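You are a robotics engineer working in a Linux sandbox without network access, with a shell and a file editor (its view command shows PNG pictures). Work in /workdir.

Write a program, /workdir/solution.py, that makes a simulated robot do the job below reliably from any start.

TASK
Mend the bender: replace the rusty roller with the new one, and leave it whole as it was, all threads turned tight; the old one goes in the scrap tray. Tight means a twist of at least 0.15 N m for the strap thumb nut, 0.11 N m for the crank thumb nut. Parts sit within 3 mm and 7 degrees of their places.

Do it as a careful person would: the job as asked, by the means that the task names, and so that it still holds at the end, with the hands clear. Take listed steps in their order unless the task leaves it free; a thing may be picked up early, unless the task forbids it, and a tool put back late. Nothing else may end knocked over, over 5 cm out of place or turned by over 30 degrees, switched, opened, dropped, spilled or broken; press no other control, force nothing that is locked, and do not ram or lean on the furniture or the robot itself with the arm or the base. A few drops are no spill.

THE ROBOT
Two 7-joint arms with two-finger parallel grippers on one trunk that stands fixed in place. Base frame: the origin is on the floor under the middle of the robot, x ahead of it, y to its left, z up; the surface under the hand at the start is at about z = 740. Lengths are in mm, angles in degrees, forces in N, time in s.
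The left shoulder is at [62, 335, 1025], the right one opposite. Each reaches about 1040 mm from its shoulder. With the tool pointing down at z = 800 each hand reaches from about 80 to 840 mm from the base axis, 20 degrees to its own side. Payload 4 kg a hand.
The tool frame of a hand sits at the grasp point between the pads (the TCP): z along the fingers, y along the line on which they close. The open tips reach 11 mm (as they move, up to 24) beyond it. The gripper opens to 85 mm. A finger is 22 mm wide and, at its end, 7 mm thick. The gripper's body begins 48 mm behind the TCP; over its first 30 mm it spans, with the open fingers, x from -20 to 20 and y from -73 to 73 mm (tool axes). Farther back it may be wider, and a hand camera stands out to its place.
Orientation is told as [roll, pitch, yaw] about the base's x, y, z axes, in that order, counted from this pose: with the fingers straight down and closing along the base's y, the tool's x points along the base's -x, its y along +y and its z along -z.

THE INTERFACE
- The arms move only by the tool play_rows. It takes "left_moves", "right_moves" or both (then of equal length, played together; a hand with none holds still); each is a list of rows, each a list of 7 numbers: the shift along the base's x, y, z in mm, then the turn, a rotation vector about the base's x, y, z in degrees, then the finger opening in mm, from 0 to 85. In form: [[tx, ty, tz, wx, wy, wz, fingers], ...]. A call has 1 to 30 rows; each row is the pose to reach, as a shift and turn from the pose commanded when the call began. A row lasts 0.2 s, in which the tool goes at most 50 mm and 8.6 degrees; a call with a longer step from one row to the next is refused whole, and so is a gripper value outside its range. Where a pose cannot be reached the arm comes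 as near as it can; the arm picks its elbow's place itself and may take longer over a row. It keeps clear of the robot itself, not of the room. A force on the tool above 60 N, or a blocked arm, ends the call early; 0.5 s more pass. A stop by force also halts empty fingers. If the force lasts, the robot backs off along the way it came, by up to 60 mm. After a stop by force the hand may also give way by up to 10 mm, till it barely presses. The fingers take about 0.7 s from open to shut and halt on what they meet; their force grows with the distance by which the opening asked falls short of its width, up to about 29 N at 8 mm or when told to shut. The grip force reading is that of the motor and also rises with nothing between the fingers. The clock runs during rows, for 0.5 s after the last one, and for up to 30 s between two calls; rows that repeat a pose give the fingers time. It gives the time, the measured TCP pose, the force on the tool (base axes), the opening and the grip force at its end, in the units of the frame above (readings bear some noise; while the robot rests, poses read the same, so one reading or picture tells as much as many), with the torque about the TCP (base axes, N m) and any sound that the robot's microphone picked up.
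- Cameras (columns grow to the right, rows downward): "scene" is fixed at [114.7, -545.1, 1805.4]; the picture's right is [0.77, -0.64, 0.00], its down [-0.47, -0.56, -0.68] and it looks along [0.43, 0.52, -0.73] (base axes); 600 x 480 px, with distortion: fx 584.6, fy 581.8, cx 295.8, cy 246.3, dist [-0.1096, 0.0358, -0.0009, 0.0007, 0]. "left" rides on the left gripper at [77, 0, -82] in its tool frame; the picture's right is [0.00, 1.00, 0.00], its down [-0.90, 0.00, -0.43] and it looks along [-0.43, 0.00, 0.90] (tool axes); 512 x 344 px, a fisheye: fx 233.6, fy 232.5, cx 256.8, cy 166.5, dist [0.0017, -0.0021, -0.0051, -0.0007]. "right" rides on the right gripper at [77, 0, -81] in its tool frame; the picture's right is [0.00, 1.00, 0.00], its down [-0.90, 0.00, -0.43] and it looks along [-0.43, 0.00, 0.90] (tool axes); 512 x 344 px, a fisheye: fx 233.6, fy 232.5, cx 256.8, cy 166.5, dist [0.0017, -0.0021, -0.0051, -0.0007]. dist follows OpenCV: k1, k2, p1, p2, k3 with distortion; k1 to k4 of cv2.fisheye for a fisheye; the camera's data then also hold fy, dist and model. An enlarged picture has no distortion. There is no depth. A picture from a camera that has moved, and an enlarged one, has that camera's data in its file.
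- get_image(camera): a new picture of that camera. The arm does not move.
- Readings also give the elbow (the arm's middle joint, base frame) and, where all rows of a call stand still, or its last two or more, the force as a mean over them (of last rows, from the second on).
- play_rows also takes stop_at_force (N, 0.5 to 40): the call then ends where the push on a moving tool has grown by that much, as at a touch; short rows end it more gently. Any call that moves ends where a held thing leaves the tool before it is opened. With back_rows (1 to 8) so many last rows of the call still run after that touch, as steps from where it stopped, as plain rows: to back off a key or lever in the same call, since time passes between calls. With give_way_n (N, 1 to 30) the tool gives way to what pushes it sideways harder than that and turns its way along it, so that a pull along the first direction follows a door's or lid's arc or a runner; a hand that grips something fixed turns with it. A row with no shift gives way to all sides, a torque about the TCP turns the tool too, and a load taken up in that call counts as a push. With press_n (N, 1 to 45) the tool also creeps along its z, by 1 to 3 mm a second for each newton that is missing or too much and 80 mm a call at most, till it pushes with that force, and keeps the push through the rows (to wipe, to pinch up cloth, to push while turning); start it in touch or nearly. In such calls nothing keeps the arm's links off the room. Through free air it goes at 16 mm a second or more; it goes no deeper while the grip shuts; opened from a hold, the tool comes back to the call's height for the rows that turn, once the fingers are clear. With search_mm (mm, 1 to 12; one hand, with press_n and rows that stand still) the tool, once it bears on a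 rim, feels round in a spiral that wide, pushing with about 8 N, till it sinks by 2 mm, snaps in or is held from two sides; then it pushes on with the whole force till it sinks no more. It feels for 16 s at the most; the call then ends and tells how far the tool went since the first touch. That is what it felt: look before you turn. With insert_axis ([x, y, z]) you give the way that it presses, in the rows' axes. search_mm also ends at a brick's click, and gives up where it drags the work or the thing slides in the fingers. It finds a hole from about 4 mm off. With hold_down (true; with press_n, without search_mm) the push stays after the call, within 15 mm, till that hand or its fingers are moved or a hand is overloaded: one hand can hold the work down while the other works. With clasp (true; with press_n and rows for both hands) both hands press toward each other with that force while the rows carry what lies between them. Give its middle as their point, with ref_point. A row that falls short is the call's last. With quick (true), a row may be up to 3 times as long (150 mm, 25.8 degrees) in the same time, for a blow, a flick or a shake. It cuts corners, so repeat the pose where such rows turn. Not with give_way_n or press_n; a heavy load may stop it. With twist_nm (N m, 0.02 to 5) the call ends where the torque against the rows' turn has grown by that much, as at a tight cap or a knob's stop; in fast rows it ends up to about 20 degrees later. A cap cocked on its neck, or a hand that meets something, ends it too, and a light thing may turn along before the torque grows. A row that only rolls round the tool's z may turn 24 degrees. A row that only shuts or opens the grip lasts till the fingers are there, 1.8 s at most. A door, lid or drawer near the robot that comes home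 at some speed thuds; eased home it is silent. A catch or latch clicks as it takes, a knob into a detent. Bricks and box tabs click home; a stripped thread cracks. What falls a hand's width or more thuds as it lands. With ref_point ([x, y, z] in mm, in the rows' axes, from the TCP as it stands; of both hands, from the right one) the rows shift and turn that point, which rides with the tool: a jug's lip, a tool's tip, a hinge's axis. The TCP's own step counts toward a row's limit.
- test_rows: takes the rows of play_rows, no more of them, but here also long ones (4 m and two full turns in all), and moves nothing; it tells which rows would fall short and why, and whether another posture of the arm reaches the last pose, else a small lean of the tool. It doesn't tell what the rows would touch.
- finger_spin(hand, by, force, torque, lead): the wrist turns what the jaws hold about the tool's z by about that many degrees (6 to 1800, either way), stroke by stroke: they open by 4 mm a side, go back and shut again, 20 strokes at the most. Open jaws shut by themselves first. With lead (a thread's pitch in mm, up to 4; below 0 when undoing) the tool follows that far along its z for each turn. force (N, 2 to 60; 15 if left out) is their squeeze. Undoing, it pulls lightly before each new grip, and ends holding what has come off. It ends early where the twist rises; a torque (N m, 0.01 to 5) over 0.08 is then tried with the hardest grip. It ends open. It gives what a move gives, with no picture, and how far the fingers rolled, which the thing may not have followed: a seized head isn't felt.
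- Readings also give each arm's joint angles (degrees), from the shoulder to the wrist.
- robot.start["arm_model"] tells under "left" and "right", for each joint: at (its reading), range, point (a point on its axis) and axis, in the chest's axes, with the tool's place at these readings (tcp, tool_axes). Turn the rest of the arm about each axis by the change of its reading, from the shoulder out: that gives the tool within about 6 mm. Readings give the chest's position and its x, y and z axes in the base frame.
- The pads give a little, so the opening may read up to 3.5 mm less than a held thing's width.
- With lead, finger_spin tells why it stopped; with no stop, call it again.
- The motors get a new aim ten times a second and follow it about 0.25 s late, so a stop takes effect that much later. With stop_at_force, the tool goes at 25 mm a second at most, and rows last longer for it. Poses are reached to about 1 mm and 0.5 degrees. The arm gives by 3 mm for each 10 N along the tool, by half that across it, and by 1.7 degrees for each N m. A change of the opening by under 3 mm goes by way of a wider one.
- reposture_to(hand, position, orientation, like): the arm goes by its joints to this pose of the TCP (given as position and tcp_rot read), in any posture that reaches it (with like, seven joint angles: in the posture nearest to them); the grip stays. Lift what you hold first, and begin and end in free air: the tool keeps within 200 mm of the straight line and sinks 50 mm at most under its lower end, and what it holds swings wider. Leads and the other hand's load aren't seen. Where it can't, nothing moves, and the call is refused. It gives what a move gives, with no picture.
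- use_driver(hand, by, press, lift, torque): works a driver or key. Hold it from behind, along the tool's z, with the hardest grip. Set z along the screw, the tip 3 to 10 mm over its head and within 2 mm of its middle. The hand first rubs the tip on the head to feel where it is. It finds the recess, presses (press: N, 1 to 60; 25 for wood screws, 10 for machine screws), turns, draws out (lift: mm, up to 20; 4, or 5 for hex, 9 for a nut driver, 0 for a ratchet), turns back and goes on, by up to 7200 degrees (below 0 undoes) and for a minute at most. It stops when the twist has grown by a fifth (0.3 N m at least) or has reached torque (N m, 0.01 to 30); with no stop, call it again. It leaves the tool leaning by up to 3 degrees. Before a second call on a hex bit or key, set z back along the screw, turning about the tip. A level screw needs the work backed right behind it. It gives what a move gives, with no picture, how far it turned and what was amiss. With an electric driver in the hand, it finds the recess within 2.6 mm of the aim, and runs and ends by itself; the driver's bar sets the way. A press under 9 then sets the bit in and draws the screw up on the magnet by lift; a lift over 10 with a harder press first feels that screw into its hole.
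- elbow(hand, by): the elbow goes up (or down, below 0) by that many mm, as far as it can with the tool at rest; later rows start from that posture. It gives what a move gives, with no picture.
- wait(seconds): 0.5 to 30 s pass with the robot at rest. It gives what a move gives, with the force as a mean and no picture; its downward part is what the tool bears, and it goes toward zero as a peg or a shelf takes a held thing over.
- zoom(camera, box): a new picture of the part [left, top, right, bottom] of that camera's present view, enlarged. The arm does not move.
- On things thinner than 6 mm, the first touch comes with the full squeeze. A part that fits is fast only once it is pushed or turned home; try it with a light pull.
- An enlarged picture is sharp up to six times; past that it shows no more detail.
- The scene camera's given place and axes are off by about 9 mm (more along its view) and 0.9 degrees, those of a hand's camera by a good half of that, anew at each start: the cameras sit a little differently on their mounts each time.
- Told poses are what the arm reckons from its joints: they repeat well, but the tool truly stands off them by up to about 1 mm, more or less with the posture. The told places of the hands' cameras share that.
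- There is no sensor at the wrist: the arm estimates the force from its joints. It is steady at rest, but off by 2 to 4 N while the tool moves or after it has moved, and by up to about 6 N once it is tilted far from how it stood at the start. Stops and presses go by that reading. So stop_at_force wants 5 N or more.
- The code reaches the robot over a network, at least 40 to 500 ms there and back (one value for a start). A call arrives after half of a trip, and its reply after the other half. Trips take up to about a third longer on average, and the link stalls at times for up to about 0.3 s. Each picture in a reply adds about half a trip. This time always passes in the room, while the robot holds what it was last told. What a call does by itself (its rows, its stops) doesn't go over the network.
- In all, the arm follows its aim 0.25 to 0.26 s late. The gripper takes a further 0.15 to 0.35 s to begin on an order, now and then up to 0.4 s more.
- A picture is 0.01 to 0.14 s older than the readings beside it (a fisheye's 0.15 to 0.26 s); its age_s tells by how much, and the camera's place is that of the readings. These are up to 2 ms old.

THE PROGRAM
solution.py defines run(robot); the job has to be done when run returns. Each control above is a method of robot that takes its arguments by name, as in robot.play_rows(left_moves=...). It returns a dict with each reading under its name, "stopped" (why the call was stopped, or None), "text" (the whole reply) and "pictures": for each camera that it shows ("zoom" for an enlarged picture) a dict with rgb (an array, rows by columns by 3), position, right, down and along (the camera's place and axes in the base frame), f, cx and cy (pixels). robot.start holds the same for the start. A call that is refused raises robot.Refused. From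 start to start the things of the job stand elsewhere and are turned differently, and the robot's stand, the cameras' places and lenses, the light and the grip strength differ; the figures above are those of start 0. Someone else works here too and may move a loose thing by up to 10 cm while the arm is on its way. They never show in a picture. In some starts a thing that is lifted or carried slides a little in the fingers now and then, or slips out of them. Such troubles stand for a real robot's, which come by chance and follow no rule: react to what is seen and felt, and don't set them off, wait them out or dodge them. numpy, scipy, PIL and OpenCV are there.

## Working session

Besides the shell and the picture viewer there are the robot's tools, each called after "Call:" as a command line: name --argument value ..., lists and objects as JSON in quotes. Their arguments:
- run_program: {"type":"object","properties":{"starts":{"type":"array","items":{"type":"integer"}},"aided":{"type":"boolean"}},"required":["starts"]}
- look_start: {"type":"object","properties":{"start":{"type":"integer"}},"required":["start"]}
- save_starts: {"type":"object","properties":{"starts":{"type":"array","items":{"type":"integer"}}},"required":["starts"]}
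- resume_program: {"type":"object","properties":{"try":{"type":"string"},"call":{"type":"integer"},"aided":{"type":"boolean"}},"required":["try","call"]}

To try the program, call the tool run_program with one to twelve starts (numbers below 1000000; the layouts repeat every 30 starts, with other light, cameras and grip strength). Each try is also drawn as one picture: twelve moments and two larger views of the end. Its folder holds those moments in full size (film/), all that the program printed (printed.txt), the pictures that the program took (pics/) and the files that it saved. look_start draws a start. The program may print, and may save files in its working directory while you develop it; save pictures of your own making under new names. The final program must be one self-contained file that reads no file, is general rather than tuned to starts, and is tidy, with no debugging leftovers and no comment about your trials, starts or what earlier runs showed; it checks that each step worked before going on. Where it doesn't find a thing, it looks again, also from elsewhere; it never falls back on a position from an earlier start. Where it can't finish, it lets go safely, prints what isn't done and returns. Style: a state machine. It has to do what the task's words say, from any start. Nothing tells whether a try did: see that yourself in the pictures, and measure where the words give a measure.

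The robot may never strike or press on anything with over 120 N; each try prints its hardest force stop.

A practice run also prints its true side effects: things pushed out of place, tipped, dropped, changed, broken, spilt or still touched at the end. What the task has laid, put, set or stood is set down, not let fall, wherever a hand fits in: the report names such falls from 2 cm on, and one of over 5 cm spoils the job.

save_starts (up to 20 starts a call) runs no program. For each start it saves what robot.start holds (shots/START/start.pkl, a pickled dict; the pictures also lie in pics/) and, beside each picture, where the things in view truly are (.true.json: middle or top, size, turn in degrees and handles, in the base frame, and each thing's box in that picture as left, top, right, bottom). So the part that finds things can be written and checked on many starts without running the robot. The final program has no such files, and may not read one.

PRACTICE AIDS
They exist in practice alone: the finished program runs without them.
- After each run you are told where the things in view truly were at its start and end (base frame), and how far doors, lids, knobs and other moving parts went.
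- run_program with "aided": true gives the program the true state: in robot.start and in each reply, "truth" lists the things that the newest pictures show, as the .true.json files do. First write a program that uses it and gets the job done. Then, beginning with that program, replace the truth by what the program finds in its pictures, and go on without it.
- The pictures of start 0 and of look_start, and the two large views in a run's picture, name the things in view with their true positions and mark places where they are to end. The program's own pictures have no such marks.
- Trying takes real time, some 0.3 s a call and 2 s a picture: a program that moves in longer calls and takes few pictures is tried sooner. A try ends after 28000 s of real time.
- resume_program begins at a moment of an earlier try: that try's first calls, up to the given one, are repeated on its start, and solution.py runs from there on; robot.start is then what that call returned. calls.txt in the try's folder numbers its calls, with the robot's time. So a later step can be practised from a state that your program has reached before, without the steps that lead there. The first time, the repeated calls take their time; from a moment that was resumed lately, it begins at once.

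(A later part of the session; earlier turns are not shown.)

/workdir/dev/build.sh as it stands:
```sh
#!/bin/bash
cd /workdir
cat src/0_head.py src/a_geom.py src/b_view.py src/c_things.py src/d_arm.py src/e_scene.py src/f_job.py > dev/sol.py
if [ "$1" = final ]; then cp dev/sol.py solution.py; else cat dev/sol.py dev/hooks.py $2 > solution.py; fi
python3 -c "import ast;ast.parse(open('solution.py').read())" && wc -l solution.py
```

Call:
resume_program --try "039_start136" --call 301

```text
start 136: the program ran to its end; ended at 761 s after 0 calls; force stops 0; side effects: none; picture: runs/043_start136/film.png
truly, at the start (base frame, mm): guide roller middle [513.0, 140.0, 780.0], turned -90.0 degrees; guide roller middle [513.0, 80.0, 780.0], turned -90.0 degrees; new roller middle [587.0, 284.0, 766.0], turned 79.0 degrees; top strap middle [546.0, 110.0, 798.0], turned -90.0 degrees; bender crank middle [516.0, 110.0, 843.0], turned 180.0 degrees; strap thumb nut middle [546.0, 168.0, 809.0], turned -90.0 degrees; strap thumb nut middle [546.0, 52.0, 809.0], turned -90.0 degrees; crank thumb nut middle [546.0, 110.0, 846.0], turned -90.0 degrees; rusty roller middle [546.0, 110.0, 798.0], turned -90.0 degrees; tray top [615.0, -52.0, 744.0], turned -68.0 degrees; scrap tray middle [615.0, -52.0, 755.0], turned -68.0 degrees; ukulele neck block middle [688.0, -290.0, 766.0], turned -90.0 degrees
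truly, at the end (base frame, mm): guide roller middle [513.0, 140.0, 780.0], turned -90.0 degrees; guide roller middle [513.0, 80.0, 780.0], turned -90.0 degrees; new roller middle [546.0, 110.0, 798.0], turned 54.0 degrees; top strap middle [546.0, 110.0, 798.0], turned -90.0 degrees; bender crank middle [515.0, 365.0, 759.0], turned -180.0 degrees; strap thumb nut middle [426.0, 95.0, 747.0], turned 167.0 degrees; strap thumb nut middle [546.0, 52.0, 815.0], turned 24.0 degrees; crank thumb nut middle [486.0, 290.0, 747.0], turned -162.0 degrees; rusty roller middle [617.0, -52.0, 770.0], turned -133.0 degrees; tray top [615.0, -52.0, 744.0], turned -68.0 degrees; scrap tray middle [615.0, -52.0, 755.0], turned -68.0 degrees; leaflet middle [854.0, 128.0, 873.0], turned -87.0 degrees; ukulele neck block middle [688.0, -290.0, 766.0], turned -90.0 degrees; bridge plate middle [768.0, -290.0, 751.0], turned -90.0 degrees; bridge plate rest middle [768.0, -290.0, 744.0], turned -90.0 degrees
t: 761.0
left_position: [547.3, 51.0, 853.1]
left_tcp_rot: [0.2, 0.1, -115.6]
left_ft_force: [0.6, 1.5, -0.2]
left_torque: [-0.19, 0.02, -0.06]
left_grip_width: 37.2
left_grip_force: 0.0
left_joint angles: [33.4, 44.0, 6.6, 77.7, -5.3, 58.4, -90.2]
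left_elbow: [307.7, 172.9, 1327.0]
right_position: [259.6, -600.6, 1099.5]
right_tcp_rot: [-0.1, 0.2, -100.8]
right_ft_force: [0.0, 1.6, -2.0]
right_torque: [-0.2, -0.08, -0.13]
right_grip_width: 85.2
right_grip_force: 0.0
right_joint angles: [-46.5, 3.2, 7.9, 93.4, -0.5, 83.6, 133.7]
right_elbow: [73.1, -350.9, 1444.9]
left joints allow a turn about the tool's z of: [310.0, -120.0]
chest position: [0.0, 0.1, 1024.9]
chest axes: [[1.0, 0.0, 0.0], [0.0, 1.0, 0.0], [0.0, 0.0, 1.0]]
```

Call:
resume_program --try "039_start136" --call 300

```text
start 136: the program ran to its end; ended at 756 s after 0 calls; force stops 0; side effects: none; picture: runs/044_start136/film.png
truly, at the start (base frame, mm): guide roller middle [513.0, 140.0, 780.0], turned -90.0 degrees; guide roller middle [513.0, 80.0, 780.0], turned -90.0 degrees; new roller middle [587.0, 284.0, 766.0], turned 79.0 degrees; top strap middle [546.0, 110.0, 798.0], turned -90.0 degrees; bender crank middle [516.0, 110.0, 843.0], turned 180.0 degrees; strap thumb nut middle [546.0, 168.0, 809.0], turned -90.0 degrees; strap thumb nut middle [546.0, 52.0, 809.0], turned -90.0 degrees; crank thumb nut middle [546.0, 110.0, 846.0], turned -90.0 degrees; rusty roller middle [546.0, 110.0, 798.0], turned -90.0 degrees; tray top [615.0, -52.0, 744.0], turned -68.0 degrees; scrap tray middle [615.0, -52.0, 755.0], turned -68.0 degrees; ukulele neck block middle [688.0, -290.0, 766.0], turned -90.0 degrees
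truly, at the end (base frame, mm): guide roller middle [513.0, 140.0, 780.0], turned -90.0 degrees; guide roller middle [513.0, 80.0, 780.0], turned -90.0 degrees; new roller middle [546.0, 110.0, 798.0], turned 54.0 degrees; top strap middle [546.0, 110.0, 798.0], turned -90.0 degrees; bender crank middle [515.0, 365.0, 759.0], turned -180.0 degrees; strap thumb nut middle [426.0, 95.0, 747.0], turned 167.0 degrees; strap thumb nut middle [546.0, 52.0, 815.0], turned 24.0 degrees; crank thumb nut middle [486.0, 290.0, 747.0], turned -162.0 degrees; rusty roller middle [617.0, -52.0, 770.0], turned -133.0 degrees; tray top [615.0, -52.0, 744.0], turned -68.0 degrees; scrap tray middle [615.0, -52.0, 755.0], turned -68.0 degrees; leaflet middle [854.0, 128.0, 873.0], turned -87.0 degrees; ukulele neck block middle [688.0, -290.0, 766.0], turned -90.0 degrees; bridge plate middle [768.0, -290.0, 751.0], turned -90.0 degrees; bridge plate rest middle [768.0, -290.0, 744.0], turned -90.0 degrees
t: 756.3
left_position: [547.0, 51.2, 849.8]
left_tcp_rot: [0.0, -0.2, 89.8]
left_ft_force: [-0.2, 1.9, -1.7]
left_torque: [-0.23, -0.02, -0.11]
left_grip_width: 37.2
left_grip_force: 0.0
left_joint angles: [12.9, 49.0, -32.5, 76.6, 27.5, 62.3, 41.0]
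left_elbow: [368.7, 265.9, 1303.0]
right_position: [259.6, -600.6, 1099.4]
right_tcp_rot: [-0.1, 0.2, -100.8]
right_ft_force: [0.1, 1.2, -0.1]
right_torque: [-0.23, -0.08, -0.11]
right_grip_width: 85.2
right_grip_force: 0.0
right_joint angles: [-46.5, 3.2, 7.9, 93.4, -0.5, 83.6, 133.7]
right_elbow: [73.1, -350.9, 1444.9]
left joints allow a turn about the tool's z of: [150.0, -270.0]
chest position: [0.0, 0.1, 1024.9]
chest axes: [[1.0, 0.0, 0.0], [0.0, 1.0, 0.0], [0.0, 0.0, 1.0]]
```

```bash
cd /workdir && dev/build.sh final && cmp solution.py dev/final_v6.py && md5sum solution.py
```

```text
1681 solution.py
8eb617f273bbb3857967bcb9e5aa3c8a  solution.py
```

Call:
run_program --starts '[134,142,145,146,148,149,157,160,163,168,173,174]'

```text
start 134: the program ran to its end; ended at 1230 s after 520 calls; force stops 0; side effects: none; picture: runs/045_start134/film.png
truly, at the start (base frame, mm): guide roller middle [514.0, 240.0, 780.0], turned -90.0 degrees; guide roller middle [514.0, 180.0, 780.0], turned -90.0 degrees; new roller middle [591.0, 377.0, 766.0], turned 31.0 degrees; top strap middle [546.0, 210.0, 798.0], turned -90.0 degrees; bender crank middle [516.0, 210.0, 843.0], turned 180.0 degrees; strap thumb nut middle [546.0, 268.0, 809.0], turned -90.0 degrees; strap thumb nut middle [546.0, 152.0, 809.0], turned -90.0 degrees; crank thumb nut middle [546.0, 210.0, 846.0], turned -90.0 degrees; rusty roller middle [546.0, 210.0, 798.0], turned -90.0 degrees; tray top [693.0, 131.0, 744.0], turned -93.0 degrees; scrap tray middle [693.0, 131.0, 755.0], turned -93.0 degrees
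truly, at the end (base frame, mm): guide roller middle [514.0, 240.0, 780.0], turned -90.0 degrees; guide roller middle [514.0, 180.0, 780.0], turned -90.0 degrees; new roller middle [546.0, 210.0, 798.0], turned -38.0 degrees; top strap middle [546.0, 210.0, 798.0], turned -90.0 degrees; bender crank middle [516.0, 210.0, 844.0], turned 179.0 degrees; strap thumb nut middle [546.0, 268.0, 809.0], turned -57.0 degrees; strap thumb nut middle [546.0, 152.0, 809.0], turned -47.0 degrees; crank thumb nut middle [546.0, 210.0, 846.0], turned -83.0 degrees; rusty roller middle [695.0, 131.0, 770.0], turned -115.0 degrees; tray top [693.0, 131.0, 744.0], turned -93.0 degrees; scrap tray middle [693.0, 131.0, 755.0], turned -93.0 degrees
Mishap: the arm was stopped (stopped in row 13 (left hand): the held thing left the tool; the commanded pose is now the measured one).
The bender is mended.

start 142: the program ran to its end; ended at 1265 s after 522 calls; force stops 0; side effects: none; picture: runs/045_start142/film.png
truly, at the start (base frame, mm): guide roller middle [463.0, 190.0, 780.0], turned -90.0 degrees; guide roller middle [463.0, 130.0, 780.0], turned -90.0 degrees; new roller middle [352.0, 180.0, 766.0], turned 96.0 degrees; top strap middle [496.0, 160.0, 798.0], turned -90.0 degrees; bender crank middle [466.0, 160.0, 843.0], turned 180.0 degrees; strap thumb nut middle [496.0, 218.0, 809.0], turned -90.0 degrees; strap thumb nut middle [496.0, 102.0, 809.0], turned -90.0 degrees; crank thumb nut middle [496.0, 160.0, 846.0], turned -90.0 degrees; rusty roller middle [496.0, 160.0, 798.0], turned -90.0 degrees; tray top [494.0, -70.0, 744.0], turned -109.0 degrees; scrap tray middle [494.0, -70.0, 755.0], turned -109.0 degrees
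truly, at the end (base frame, mm): guide roller middle [463.0, 190.0, 780.0], turned -90.0 degrees; guide roller middle [463.0, 130.0, 780.0], turned -90.0 degrees; new roller middle [496.0, 160.0, 798.0], turned 92.0 degrees; top strap middle [496.0, 159.0, 798.0], turned -90.0 degrees; bender crank middle [466.0, 160.0, 844.0], turned 179.0 degrees; strap thumb nut middle [496.0, 218.0, 809.0], turned -15.0 degrees; strap thumb nut middle [496.0, 102.0, 809.0], turned -58.0 degrees; crank thumb nut middle [496.0, 160.0, 846.0], turned -23.0 degrees; rusty roller middle [494.0, -71.0, 770.0], turned -110.0 degrees; tray top [494.0, -70.0, 744.0], turned -109.0 degrees; scrap tray middle [494.0, -70.0, 755.0], turned -109.0 degrees
Mishap: the arm was stopped (stopped in row 9 (left hand): the held thing left the tool; the commanded pose is now the measured one).
The bender is mended.

start 145: the program ran to its end; ended at 1275 s after 518 calls; force stops 0; side effects: none; picture: runs/045_start145/film.png
truly, at the start (base frame, mm): guide roller middle [414.0, 190.0, 780.0], turned -90.0 degrees; guide roller middle [414.0, 130.0, 780.0], turned -90.0 degrees; new roller middle [578.0, 137.0, 766.0], turned -75.0 degrees; top strap middle [446.0, 160.0, 798.0], turned -90.0 degrees; bender crank middle [416.0, 160.0, 843.0], turned 180.0 degrees; strap thumb nut middle [446.0, 218.0, 809.0], turned -90.0 degrees; strap thumb nut middle [446.0, 102.0, 809.0], turned -90.0 degrees; crank thumb nut middle [446.0, 160.0, 846.0], turned -90.0 degrees; rusty roller middle [446.0, 160.0, 798.0], turned -90.0 degrees; tray top [471.0, -42.0, 744.0], turned -109.0 degrees; scrap tray middle [471.0, -42.0, 755.0], turned -109.0 degrees; ukulele neck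 block middle [588.0, -240.0, 766.0], turned -90.0 degrees; leaflet middle [764.0, 170.0, 873.0], turned -102.0 degrees; bridge plate middle [668.0, -240.0, 751.0], turned -90.0 degrees; bridge plate rest middle [668.0, -240.0, 744.0], turned -90.0 degrees
truly, at the end (base frame, mm): guide roller middle [414.0, 190.0, 780.0], turned -90.0 degrees; guide roller middle [414.0, 130.0, 780.0], turned -90.0 degrees; new roller middle [446.0, 160.0, 798.0], turned -159.0 degrees; top strap middle [446.0, 160.0, 798.0], turned -90.0 degrees; bender crank middle [416.0, 160.0, 843.0], turned 180.0 degrees; strap thumb nut middle [446.0, 218.0, 809.0], turned -65.0 degrees; strap thumb nut middle [446.0, 102.0, 809.0], turned -23.0 degrees; crank thumb nut middle [446.0, 160.0, 846.0], turned -10.0 degrees; rusty roller middle [471.0, -42.0, 770.0], turned -111.0 degrees; tray top [471.0, -42.0, 744.0], turned -109.0 degrees; scrap tray middle [471.0, -42.0, 755.0], turned -109.0 degrees; leaflet middle [764.0, 170.0, 873.0], turned -102.0 degrees
Mishap: the left strap thumb nut is not where it was.
The bender is mended.

start 146: the program ran to its end; ended at 1311 s after 521 calls; force stops 0; side effects: none; picture: runs/045_start146/film.png
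truly, at the start (base frame, mm): guide roller middle [513.0, 140.0, 780.0], turned -90.0 degrees; guide roller middle [513.0, 80.0, 780.0], turned -90.0 degrees; new roller middle [446.0, -101.0, 766.0], turned -116.0 degrees; top strap middle [546.0, 110.0, 798.0], turned -90.0 degrees; bender crank middle [516.0, 110.0, 843.0], turned 180.0 degrees; strap thumb nut middle [546.0, 168.0, 809.0], turned -90.0 degrees; strap thumb nut middle [546.0, 52.0, 809.0], turned -90.0 degrees; crank thumb nut middle [546.0, 110.0, 846.0], turned -90.0 degrees; rusty roller middle [546.0, 110.0, 798.0], turned -90.0 degrees; tray top [726.0, -66.0, 744.0], turned -100.0 degrees
truly, at the end (base frame, mm): guide roller middle [513.0, 140.0, 780.0], turned -90.0 degrees; guide roller middle [513.0, 80.0, 780.0], turned -90.0 degrees; new roller middle [546.0, 111.0, 798.0], turned -94.0 degrees; top strap middle [546.0, 111.0, 798.0], turned -90.0 degrees; bender crank middle [516.0, 110.0, 844.0], turned 180.0 degrees; strap thumb nut middle [546.0, 168.0, 809.0], turned -51.0 degrees; strap thumb nut middle [546.0, 52.0, 809.0], turned 66.0 degrees; crank thumb nut middle [546.0, 110.0, 846.0], turned -5.0 degrees; rusty roller middle [714.0, -59.0, 770.0], turned -99.0 degrees; tray top [726.0, -66.0, 744.0], turned -100.0 degrees; leaflet middle [785.0, 228.0, 873.0], turned -89.0 degrees; scrap tray middle [726.0, -66.0, 755.0], turned -100.0 degrees
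The bender is mended.

start 148: the program ran to its end; ended at 1165 s after 503 calls; force stops 0; side effects: none; picture: runs/045_start148/film.png
truly, at the start (base frame, mm): guide roller middle [514.0, 240.0, 780.0], turned -90.0 degrees; guide roller middle [514.0, 180.0, 780.0], turned -90.0 degrees; new roller middle [507.0, 5.0, 766.0], turned -51.0 degrees; top strap middle [546.0, 210.0, 798.0], turned -90.0 degrees; bender crank middle [516.0, 210.0, 843.0], turned 180.0 degrees; strap thumb nut middle [546.0, 268.0, 809.0], turned -90.0 degrees; strap thumb nut middle [546.0, 152.0, 809.0], turned -90.0 degrees; crank thumb nut middle [546.0, 210.0, 846.0], turned -90.0 degrees; rusty roller middle [546.0, 210.0, 798.0], turned -90.0 degrees; tray top [637.0, 4.0, 744.0], turned -101.0 degrees; scrap tray middle [637.0, 4.0, 755.0], turned -101.0 degrees
truly, at the end (base frame, mm): guide roller middle [514.0, 240.0, 780.0], turned -90.0 degrees; guide roller middle [514.0, 180.0, 780.0], turned -90.0 degrees; top strap middle [547.0, 211.0, 798.0], turned -90.0 degrees; bender crank middle [516.0, 210.0, 844.0], turned 180.0 degrees; strap thumb nut middle [546.0, 268.0, 809.0], turned -70.0 degrees; strap thumb nut middle [546.0, 152.0, 809.0], turned 13.0 degrees; crank thumb nut middle [546.0, 210.0, 846.0], turned -7.0 degrees; rusty roller middle [638.0, 4.0, 770.0], turned -127.0 degrees; tray top [637.0, 4.0, 744.0], turned -101.0 degrees; scrap tray middle [637.0, 4.0, 755.0], turned -101.0 degrees
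The bender is mended.

start 149: the program ran to its end; ended at 1299 s after 535 calls; force stops 0; side effects: none; picture: runs/045_start149/film.png
truly, at the start (base frame, mm): guide roller middle [463.0, 190.0, 780.0], turned -90.0 degrees; guide roller middle [463.0, 130.0, 780.0], turned -90.0 degrees; new roller middle [414.0, 346.0, 766.0], turned -158.0 degrees; top strap middle [496.0, 160.0, 798.0], turned -90.0 degrees; bender crank middle [466.0, 160.0, 843.0], turned 180.0 degrees; strap thumb nut middle [496.0, 218.0, 809.0], turned -90.0 degrees; strap thumb nut middle [496.0, 102.0, 809.0], turned -90.0 degrees; crank thumb nut middle [496.0, 160.0, 846.0], turned -90.0 degrees; rusty roller middle [496.0, 160.0, 798.0], turned -90.0 degrees; tray top [589.0, -82.0, 744.0], turned -123.0 degrees; scrap tray middle [589.0, -82.0, 755.0], turned -123.0 degrees
truly, at the end (base frame, mm): guide roller middle [463.0, 190.0, 780.0], turned -90.0 degrees; guide roller middle [463.0, 130.0, 780.0], turned -90.0 degrees; new roller middle [496.0, 160.0, 798.0], turned 165.0 degrees; top strap middle [496.0, 160.0, 798.0], turned -90.0 degrees; bender crank middle [466.0, 160.0, 843.0], turned -180.0 degrees; strap thumb nut middle [496.0, 218.0, 809.0], turned -45.0 degrees; strap thumb nut middle [496.0, 102.0, 809.0], turned -39.0 degrees; crank thumb nut middle [496.0, 160.0, 846.0], turned -112.0 degrees; rusty roller middle [589.0, -82.0, 770.0], turned -137.0 degrees; tray top [589.0, -82.0, 744.0], turned -123.0 degrees; scrap tray middle [589.0, -82.0, 755.0], turned -123.0 degrees
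Mishap: the arm was stopped (stopped in row 2 (left hand): the held thing left the tool; the commanded pose is now the measured one).
The bender is mended.

start 157: the program ran to its end; ended at 1204 s after 524 calls; force stops 0; side effects: none; picture: runs/045_start157/film.png
truly, at the start (base frame, mm): guide roller middle [563.0, 190.0, 780.0], turned -90.0 degrees; guide roller middle [563.0, 130.0, 780.0], turned -90.0 degrees; new roller middle [617.0, 424.0, 766.0], turned 56.0 degrees; top strap middle [596.0, 160.0, 798.0], turned -90.0 degrees; bender crank middle [566.0, 160.0, 843.0], turned 180.0 degrees; strap thumb nut middle [596.0, 218.0, 809.0], turned -90.0 degrees; strap thumb nut middle [596.0, 102.0, 809.0], turned -90.0 degrees; crank thumb nut middle [596.0, 160.0, 846.0], turned -90.0 degrees; rusty roller middle [596.0, 160.0, 798.0], turned -90.0 degrees; tray top [680.0, -83.0, 744.0], turned -80.0 degrees
truly, at the end (base frame, mm): guide roller middle [563.0, 190.0, 780.0], turned -90.0 degrees; guide roller middle [563.0, 130.0, 780.0], turned -90.0 degrees; new roller middle [596.0, 160.0, 798.0], turned 53.0 degrees; top strap middle [596.0, 160.0, 798.0], turned -90.0 degrees; bender crank middle [566.0, 161.0, 843.0], turned 178.0 degrees; strap thumb nut middle [596.0, 218.0, 809.0], turned 30.0 degrees; strap thumb nut middle [596.0, 102.0, 809.0], turned -25.0 degrees; crank thumb nut middle [596.0, 160.0, 846.0], turned -107.0 degrees; rusty roller middle [680.0, -83.0, 770.0], turned -136.0 degrees; tray top [680.0, -83.0, 744.0], turned -80.0 degrees; scrap tray middle [680.0, -83.0, 755.0], turned -80.0 degrees
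Mishap: the rusty roller slipped out of the fingers.
The bender is mended.

start 160: the program ran to its end; ended at 1258 s after 524 calls; force stops 0; side effects: none; picture: runs/045_start160/film.png
truly, at the start (base frame, mm): guide roller middle [464.0, 240.0, 780.0], turned -90.0 degrees; guide roller middle [464.0, 180.0, 780.0], turned -90.0 degrees; new roller middle [379.0, 136.0, 766.0], turned -51.0 degrees; top strap middle [496.0, 210.0, 798.0], turned -90.0 degrees; bender crank middle [466.0, 210.0, 843.0], turned 180.0 degrees; strap thumb nut middle [496.0, 268.0, 809.0], turned -90.0 degrees; strap thumb nut middle [496.0, 152.0, 809.0], turned -90.0 degrees; crank thumb nut middle [496.0, 210.0, 846.0], turned -90.0 degrees; rusty roller middle [496.0, 210.0, 798.0], turned -90.0 degrees; tray top [551.0, -20.0, 744.0], turned -98.0 degrees; leaflet middle [698.0, 310.0, 873.0], turned -88.0 degrees; scrap tray middle [551.0, -20.0, 755.0], turned -98.0 degrees
truly, at the end (base frame, mm): guide roller middle [464.0, 240.0, 780.0], turned -90.0 degrees; guide roller middle [464.0, 180.0, 780.0], turned -90.0 degrees; new roller middle [496.0, 210.0, 798.0], turned -67.0 degrees; top strap middle [496.0, 210.0, 798.0], turned -90.0 degrees; bender crank middle [466.0, 210.0, 844.0], turned 179.0 degrees; strap thumb nut middle [496.0, 268.0, 809.0], turned -15.0 degrees; strap thumb nut middle [496.0, 152.0, 809.0], turned -109.0 degrees; crank thumb nut middle [496.0, 210.0, 846.0], turned -5.0 degrees; rusty roller middle [552.0, -20.0, 770.0], turned -103.0 degrees; tray top [551.0, -20.0, 744.0], turned -98.0 degrees; leaflet middle [698.0, 310.0, 873.0], turned -88.0 degrees; scrap tray middle [551.0, -20.0, 755.0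], turned -98.0 degrees
Mishap: the arm was stopped (stopped in row 2 (left hand): the held thing left the tool; the commanded pose is now the measured one).
The bender is mended.

start 163: the program ran to its end; ended at 1461 s after 577 calls; force stops 0; side effects: none; picture: runs/045_start163/film.png
truly, at the start (base frame, mm): guide roller middle [513.0, 140.0, 780.0], turned -90.0 degrees; guide roller middle [513.0, 80.0, 780.0], turned -90.0 degrees; new roller middle [644.0, 44.0, 766.0], turned -77.0 degrees; top strap middle [546.0, 110.0, 798.0], turned -90.0 degrees; bender crank middle [516.0, 110.0, 843.0], turned 180.0 degrees; strap thumb nut middle [546.0, 168.0, 809.0], turned -90.0 degrees; strap thumb nut middle [546.0, 52.0, 809.0], turned -90.0 degrees; crank thumb nut middle [546.0, 110.0, 846.0], turned -90.0 degrees; rusty roller middle [546.0, 110.0, 798.0], turned -90.0 degrees; tray top [651.0, -108.0, 744.0], turned -89.0 degrees; scrap tray middle [651.0, -108.0, 755.0], turned -89.0 degrees
truly, at the end (base frame, mm): guide roller middle [513.0, 140.0, 780.0], turned -90.0 degrees; guide roller middle [513.0, 80.0, 780.0], turned -90.0 degrees; new roller middle [546.0, 110.0, 798.0], turned -46.0 degrees; top strap middle [546.0, 109.0, 798.0], turned -90.0 degrees; bender crank middle [517.0, 110.0, 844.0], turned -180.0 degrees; strap thumb nut middle [546.0, 168.0, 809.0], turned -126.0 degrees; strap thumb nut middle [546.0, 52.0, 809.0], turned -24.0 degrees; crank thumb nut middle [546.0, 110.0, 846.0], turned -28.0 degrees; rusty roller middle [654.0, -108.0, 770.0], turned -105.0 degrees; tray top [652.0, -108.0, 744.0], turned -89.0 degrees; scrap tray middle [652.0, -108.0, 755.0], turned -89.0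 degrees; leaflet middle [885.0, 169.0, 873.0], turned -105.0 degrees
The bender is mended.

start 168: the program ran to its end; ended at 1392 s after 485 calls; force stops 0; side effects: none; picture: runs/045_start168/film.png
truly, at the start (base frame, mm): guide roller middle [613.0, 140.0, 780.0], turned -90.0 degrees; guide roller middle [613.0, 80.0, 780.0], turned -90.0 degrees; new roller middle [716.0, 113.0, 766.0], turned -10.0 degrees; top strap middle [646.0, 110.0, 798.0], turned -90.0 degrees; bender crank middle [616.0, 110.0, 843.0], turned 180.0 degrees; strap thumb nut middle [646.0, 168.0, 809.0], turned -90.0 degrees; strap thumb nut middle [646.0, 52.0, 809.0], turned -90.0 degrees; crank thumb nut middle [646.0, 110.0, 846.0], turned -90.0 degrees; rusty roller middle [646.0, 110.0, 798.0], turned -90.0 degrees; tray top [727.0, -97.0, 744.0], turned -89.0 degrees; scrap tray middle [727.0, -97.0, 755.0], turned -89.0 degrees
truly, at the end (base frame, mm): guide roller middle [613.0, 140.0, 780.0], turned -90.0 degrees; guide roller middle [613.0, 80.0, 780.0], turned -90.0 degrees; new roller middle [646.0, 110.0, 798.0], turned -77.0 degrees; top strap middle [646.0, 109.0, 798.0], turned -90.0 degrees; bender crank middle [616.0, 110.0, 843.0], turned 179.0 degrees; strap thumb nut middle [646.0, 168.0, 809.0], turned -28.0 degrees; strap thumb nut middle [646.0, 52.0, 809.0], turned 41.0 degrees; crank thumb nut middle [646.0, 110.0, 846.0], turned -10.0 degrees; rusty roller middle [726.0, -98.0, 770.0], turned 78.0 degrees; tray top [727.0, -97.0, 744.0], turned -89.0 degrees; leaflet middle [908.0, 232.0, 873.0], turned -75.0 degrees; scrap tray middle [727.0, -97.0, 755.0], turned -89.0 degrees
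The bender is mended.

start 173: the program ran to its end; ended at 1188 s after 500 calls; force stops 0; side effects: none; picture: runs/045_start173/film.png
truly, at the start (base frame, mm): guide roller middle [614.0, 240.0, 780.0], turned -90.0 degrees; guide roller middle [614.0, 180.0, 780.0], turned -90.0 degrees; new roller middle [734.0, 120.0, 766.0], turned 21.0 degrees; top strap middle [646.0, 210.0, 798.0], turned -90.0 degrees; bender crank middle [616.0, 210.0, 843.0], turned 180.0 degrees; strap thumb nut middle [646.0, 268.0, 809.0], turned -90.0 degrees; strap thumb nut middle [646.0, 152.0, 809.0], turned -90.0 degrees; crank thumb nut middle [646.0, 210.0, 846.0], turned -90.0 degrees; rusty roller middle [646.0, 210.0, 798.0], turned -90.0 degrees; tray top [644.0, -3.0, 744.0], turned -63.0 degrees; scrap tray middle [644.0, -3.0, 755.0], turned -63.0 degrees
truly, at the end (base frame, mm): guide roller middle [614.0, 240.0, 780.0], turned -90.0 degrees; guide roller middle [614.0, 180.0, 780.0], turned -90.0 degrees; new roller middle [646.0, 210.0, 798.0], turned -51.0 degrees; top strap middle [646.0, 210.0, 798.0], turned -90.0 degrees; bender crank middle [617.0, 209.0, 844.0], turned -179.0 degrees; strap thumb nut middle [646.0, 268.0, 809.0], turned -70.0 degrees; strap thumb nut middle [646.0, 152.0, 809.0], turned -45.0 degrees; crank thumb nut middle [646.0, 210.0, 846.0], turned -34.0 degrees; rusty roller middle [644.0, -3.0, 770.0], turned -99.0 degrees; tray top [644.0, -3.0, 744.0], turned -63.0 degrees; scrap tray middle [644.0, -3.0, 755.0], turned -63.0 degrees; leaflet middle [962.0, 240.0, 873.0], turned -94.0 degrees
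Mishap: the crank is not where it was.
The bender is mended.

start 174: the program ran to its end; ended at 1241 s after 509 calls; force stops 0; side effects: none; picture: runs/045_start174/film.png
truly, at the start (base frame, mm): guide roller middle [614.0, 240.0, 780.0], turned -90.0 degrees; guide roller middle [614.0, 180.0, 780.0], turned -90.0 degrees; new roller middle [820.0, 198.0, 766.0], turned 112.0 degrees; top strap middle [646.0, 210.0, 798.0], turned -90.0 degrees; bender crank middle [616.0, 210.0, 843.0], turned 180.0 degrees; strap thumb nut middle [646.0, 268.0, 809.0], turned -90.0 degrees; strap thumb nut middle [646.0, 152.0, 809.0], turned -90.0 degrees; crank thumb nut middle [646.0, 210.0, 846.0], turned -90.0 degrees; rusty roller middle [646.0, 210.0, 798.0], turned -90.0 degrees; tray top [723.0, 37.0, 744.0], turned -58.0 degrees; scrap tray middle [723.0, 37.0, 755.0], turned -58.0 degrees
truly, at the end (base frame, mm): guide roller middle [614.0, 240.0, 780.0], turned -90.0 degrees; guide roller middle [614.0, 180.0, 780.0], turned -90.0 degrees; new roller middle [646.0, 210.0, 798.0], turned 101.0 degrees; top strap middle [646.0, 211.0, 798.0], turned -90.0 degrees; bender crank middle [617.0, 210.0, 844.0], turned 180.0 degrees; strap thumb nut middle [646.0, 268.0, 809.0], turned -25.0 degrees; strap thumb nut middle [646.0, 152.0, 809.0], turned -12.0 degrees; crank thumb nut middle [646.0, 210.0, 846.0], turned 3.0 degrees; rusty roller middle [710.0, 42.0, 770.0], turned -122.0 degrees; tray top [724.0, 37.0, 744.0], turned -58.0 degrees; scrap tray middle [724.0, 37.0, 755.0], turned -58.0 degrees; leaflet middle [969.0, 234.0, 873.0], turned -89.0 degrees
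The bender is mended.
```

```bash
cd /workdir && md5sum solution.py && cat runs/039_start*/printed.txt runs/045_start*/printed.txt | cut -c1-30 | sort | uniq -c; grep -lc "slipped\|left the tool" runs/039_start*/printed.txt runs/045_start*/printed.txt | wc -l; python3 - <<'EOF'
import cv2, numpy as np, glob
f=sorted(glob.glob('runs/045_start148/pics/*_zoom.png'))
g=sorted(glob.glob('runs/045_start163/pics/*_zoom.png'))
sel=f[19:23]+f[-3:]+g[-3:-2]
ims=[cv2.resize(cv2.imread(n),(300,300)) for n in sel]
cv2.imwrite('dev/a.png',np.vstack([np.hstack(ims[:4]),np.hstack(ims[4:])]))
EOF
```

```text
8eb617f273bbb3857967bcb9e5aa3c8a  solution.py
      1 Mishap: the arm fell short.
      7 Mishap: the arm was stopped (s
      1 Mishap: the crank is not where
      1 Mishap: the crank slipped out 
      1 Mishap: the fingers missed the
      1 Mishap: the left strap thumb n
      4 Mishap: the right strap thumb 
      2 Mishap: the rusty roller slipp
     24 The bender is mended.
9
```

View /workdir/dev/a.png

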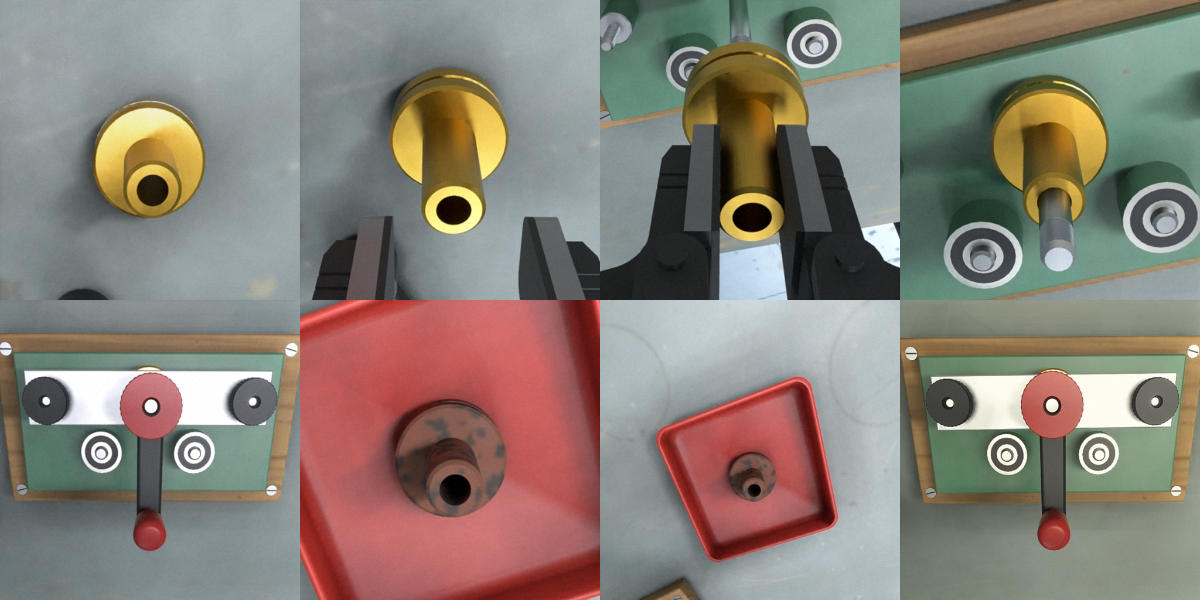

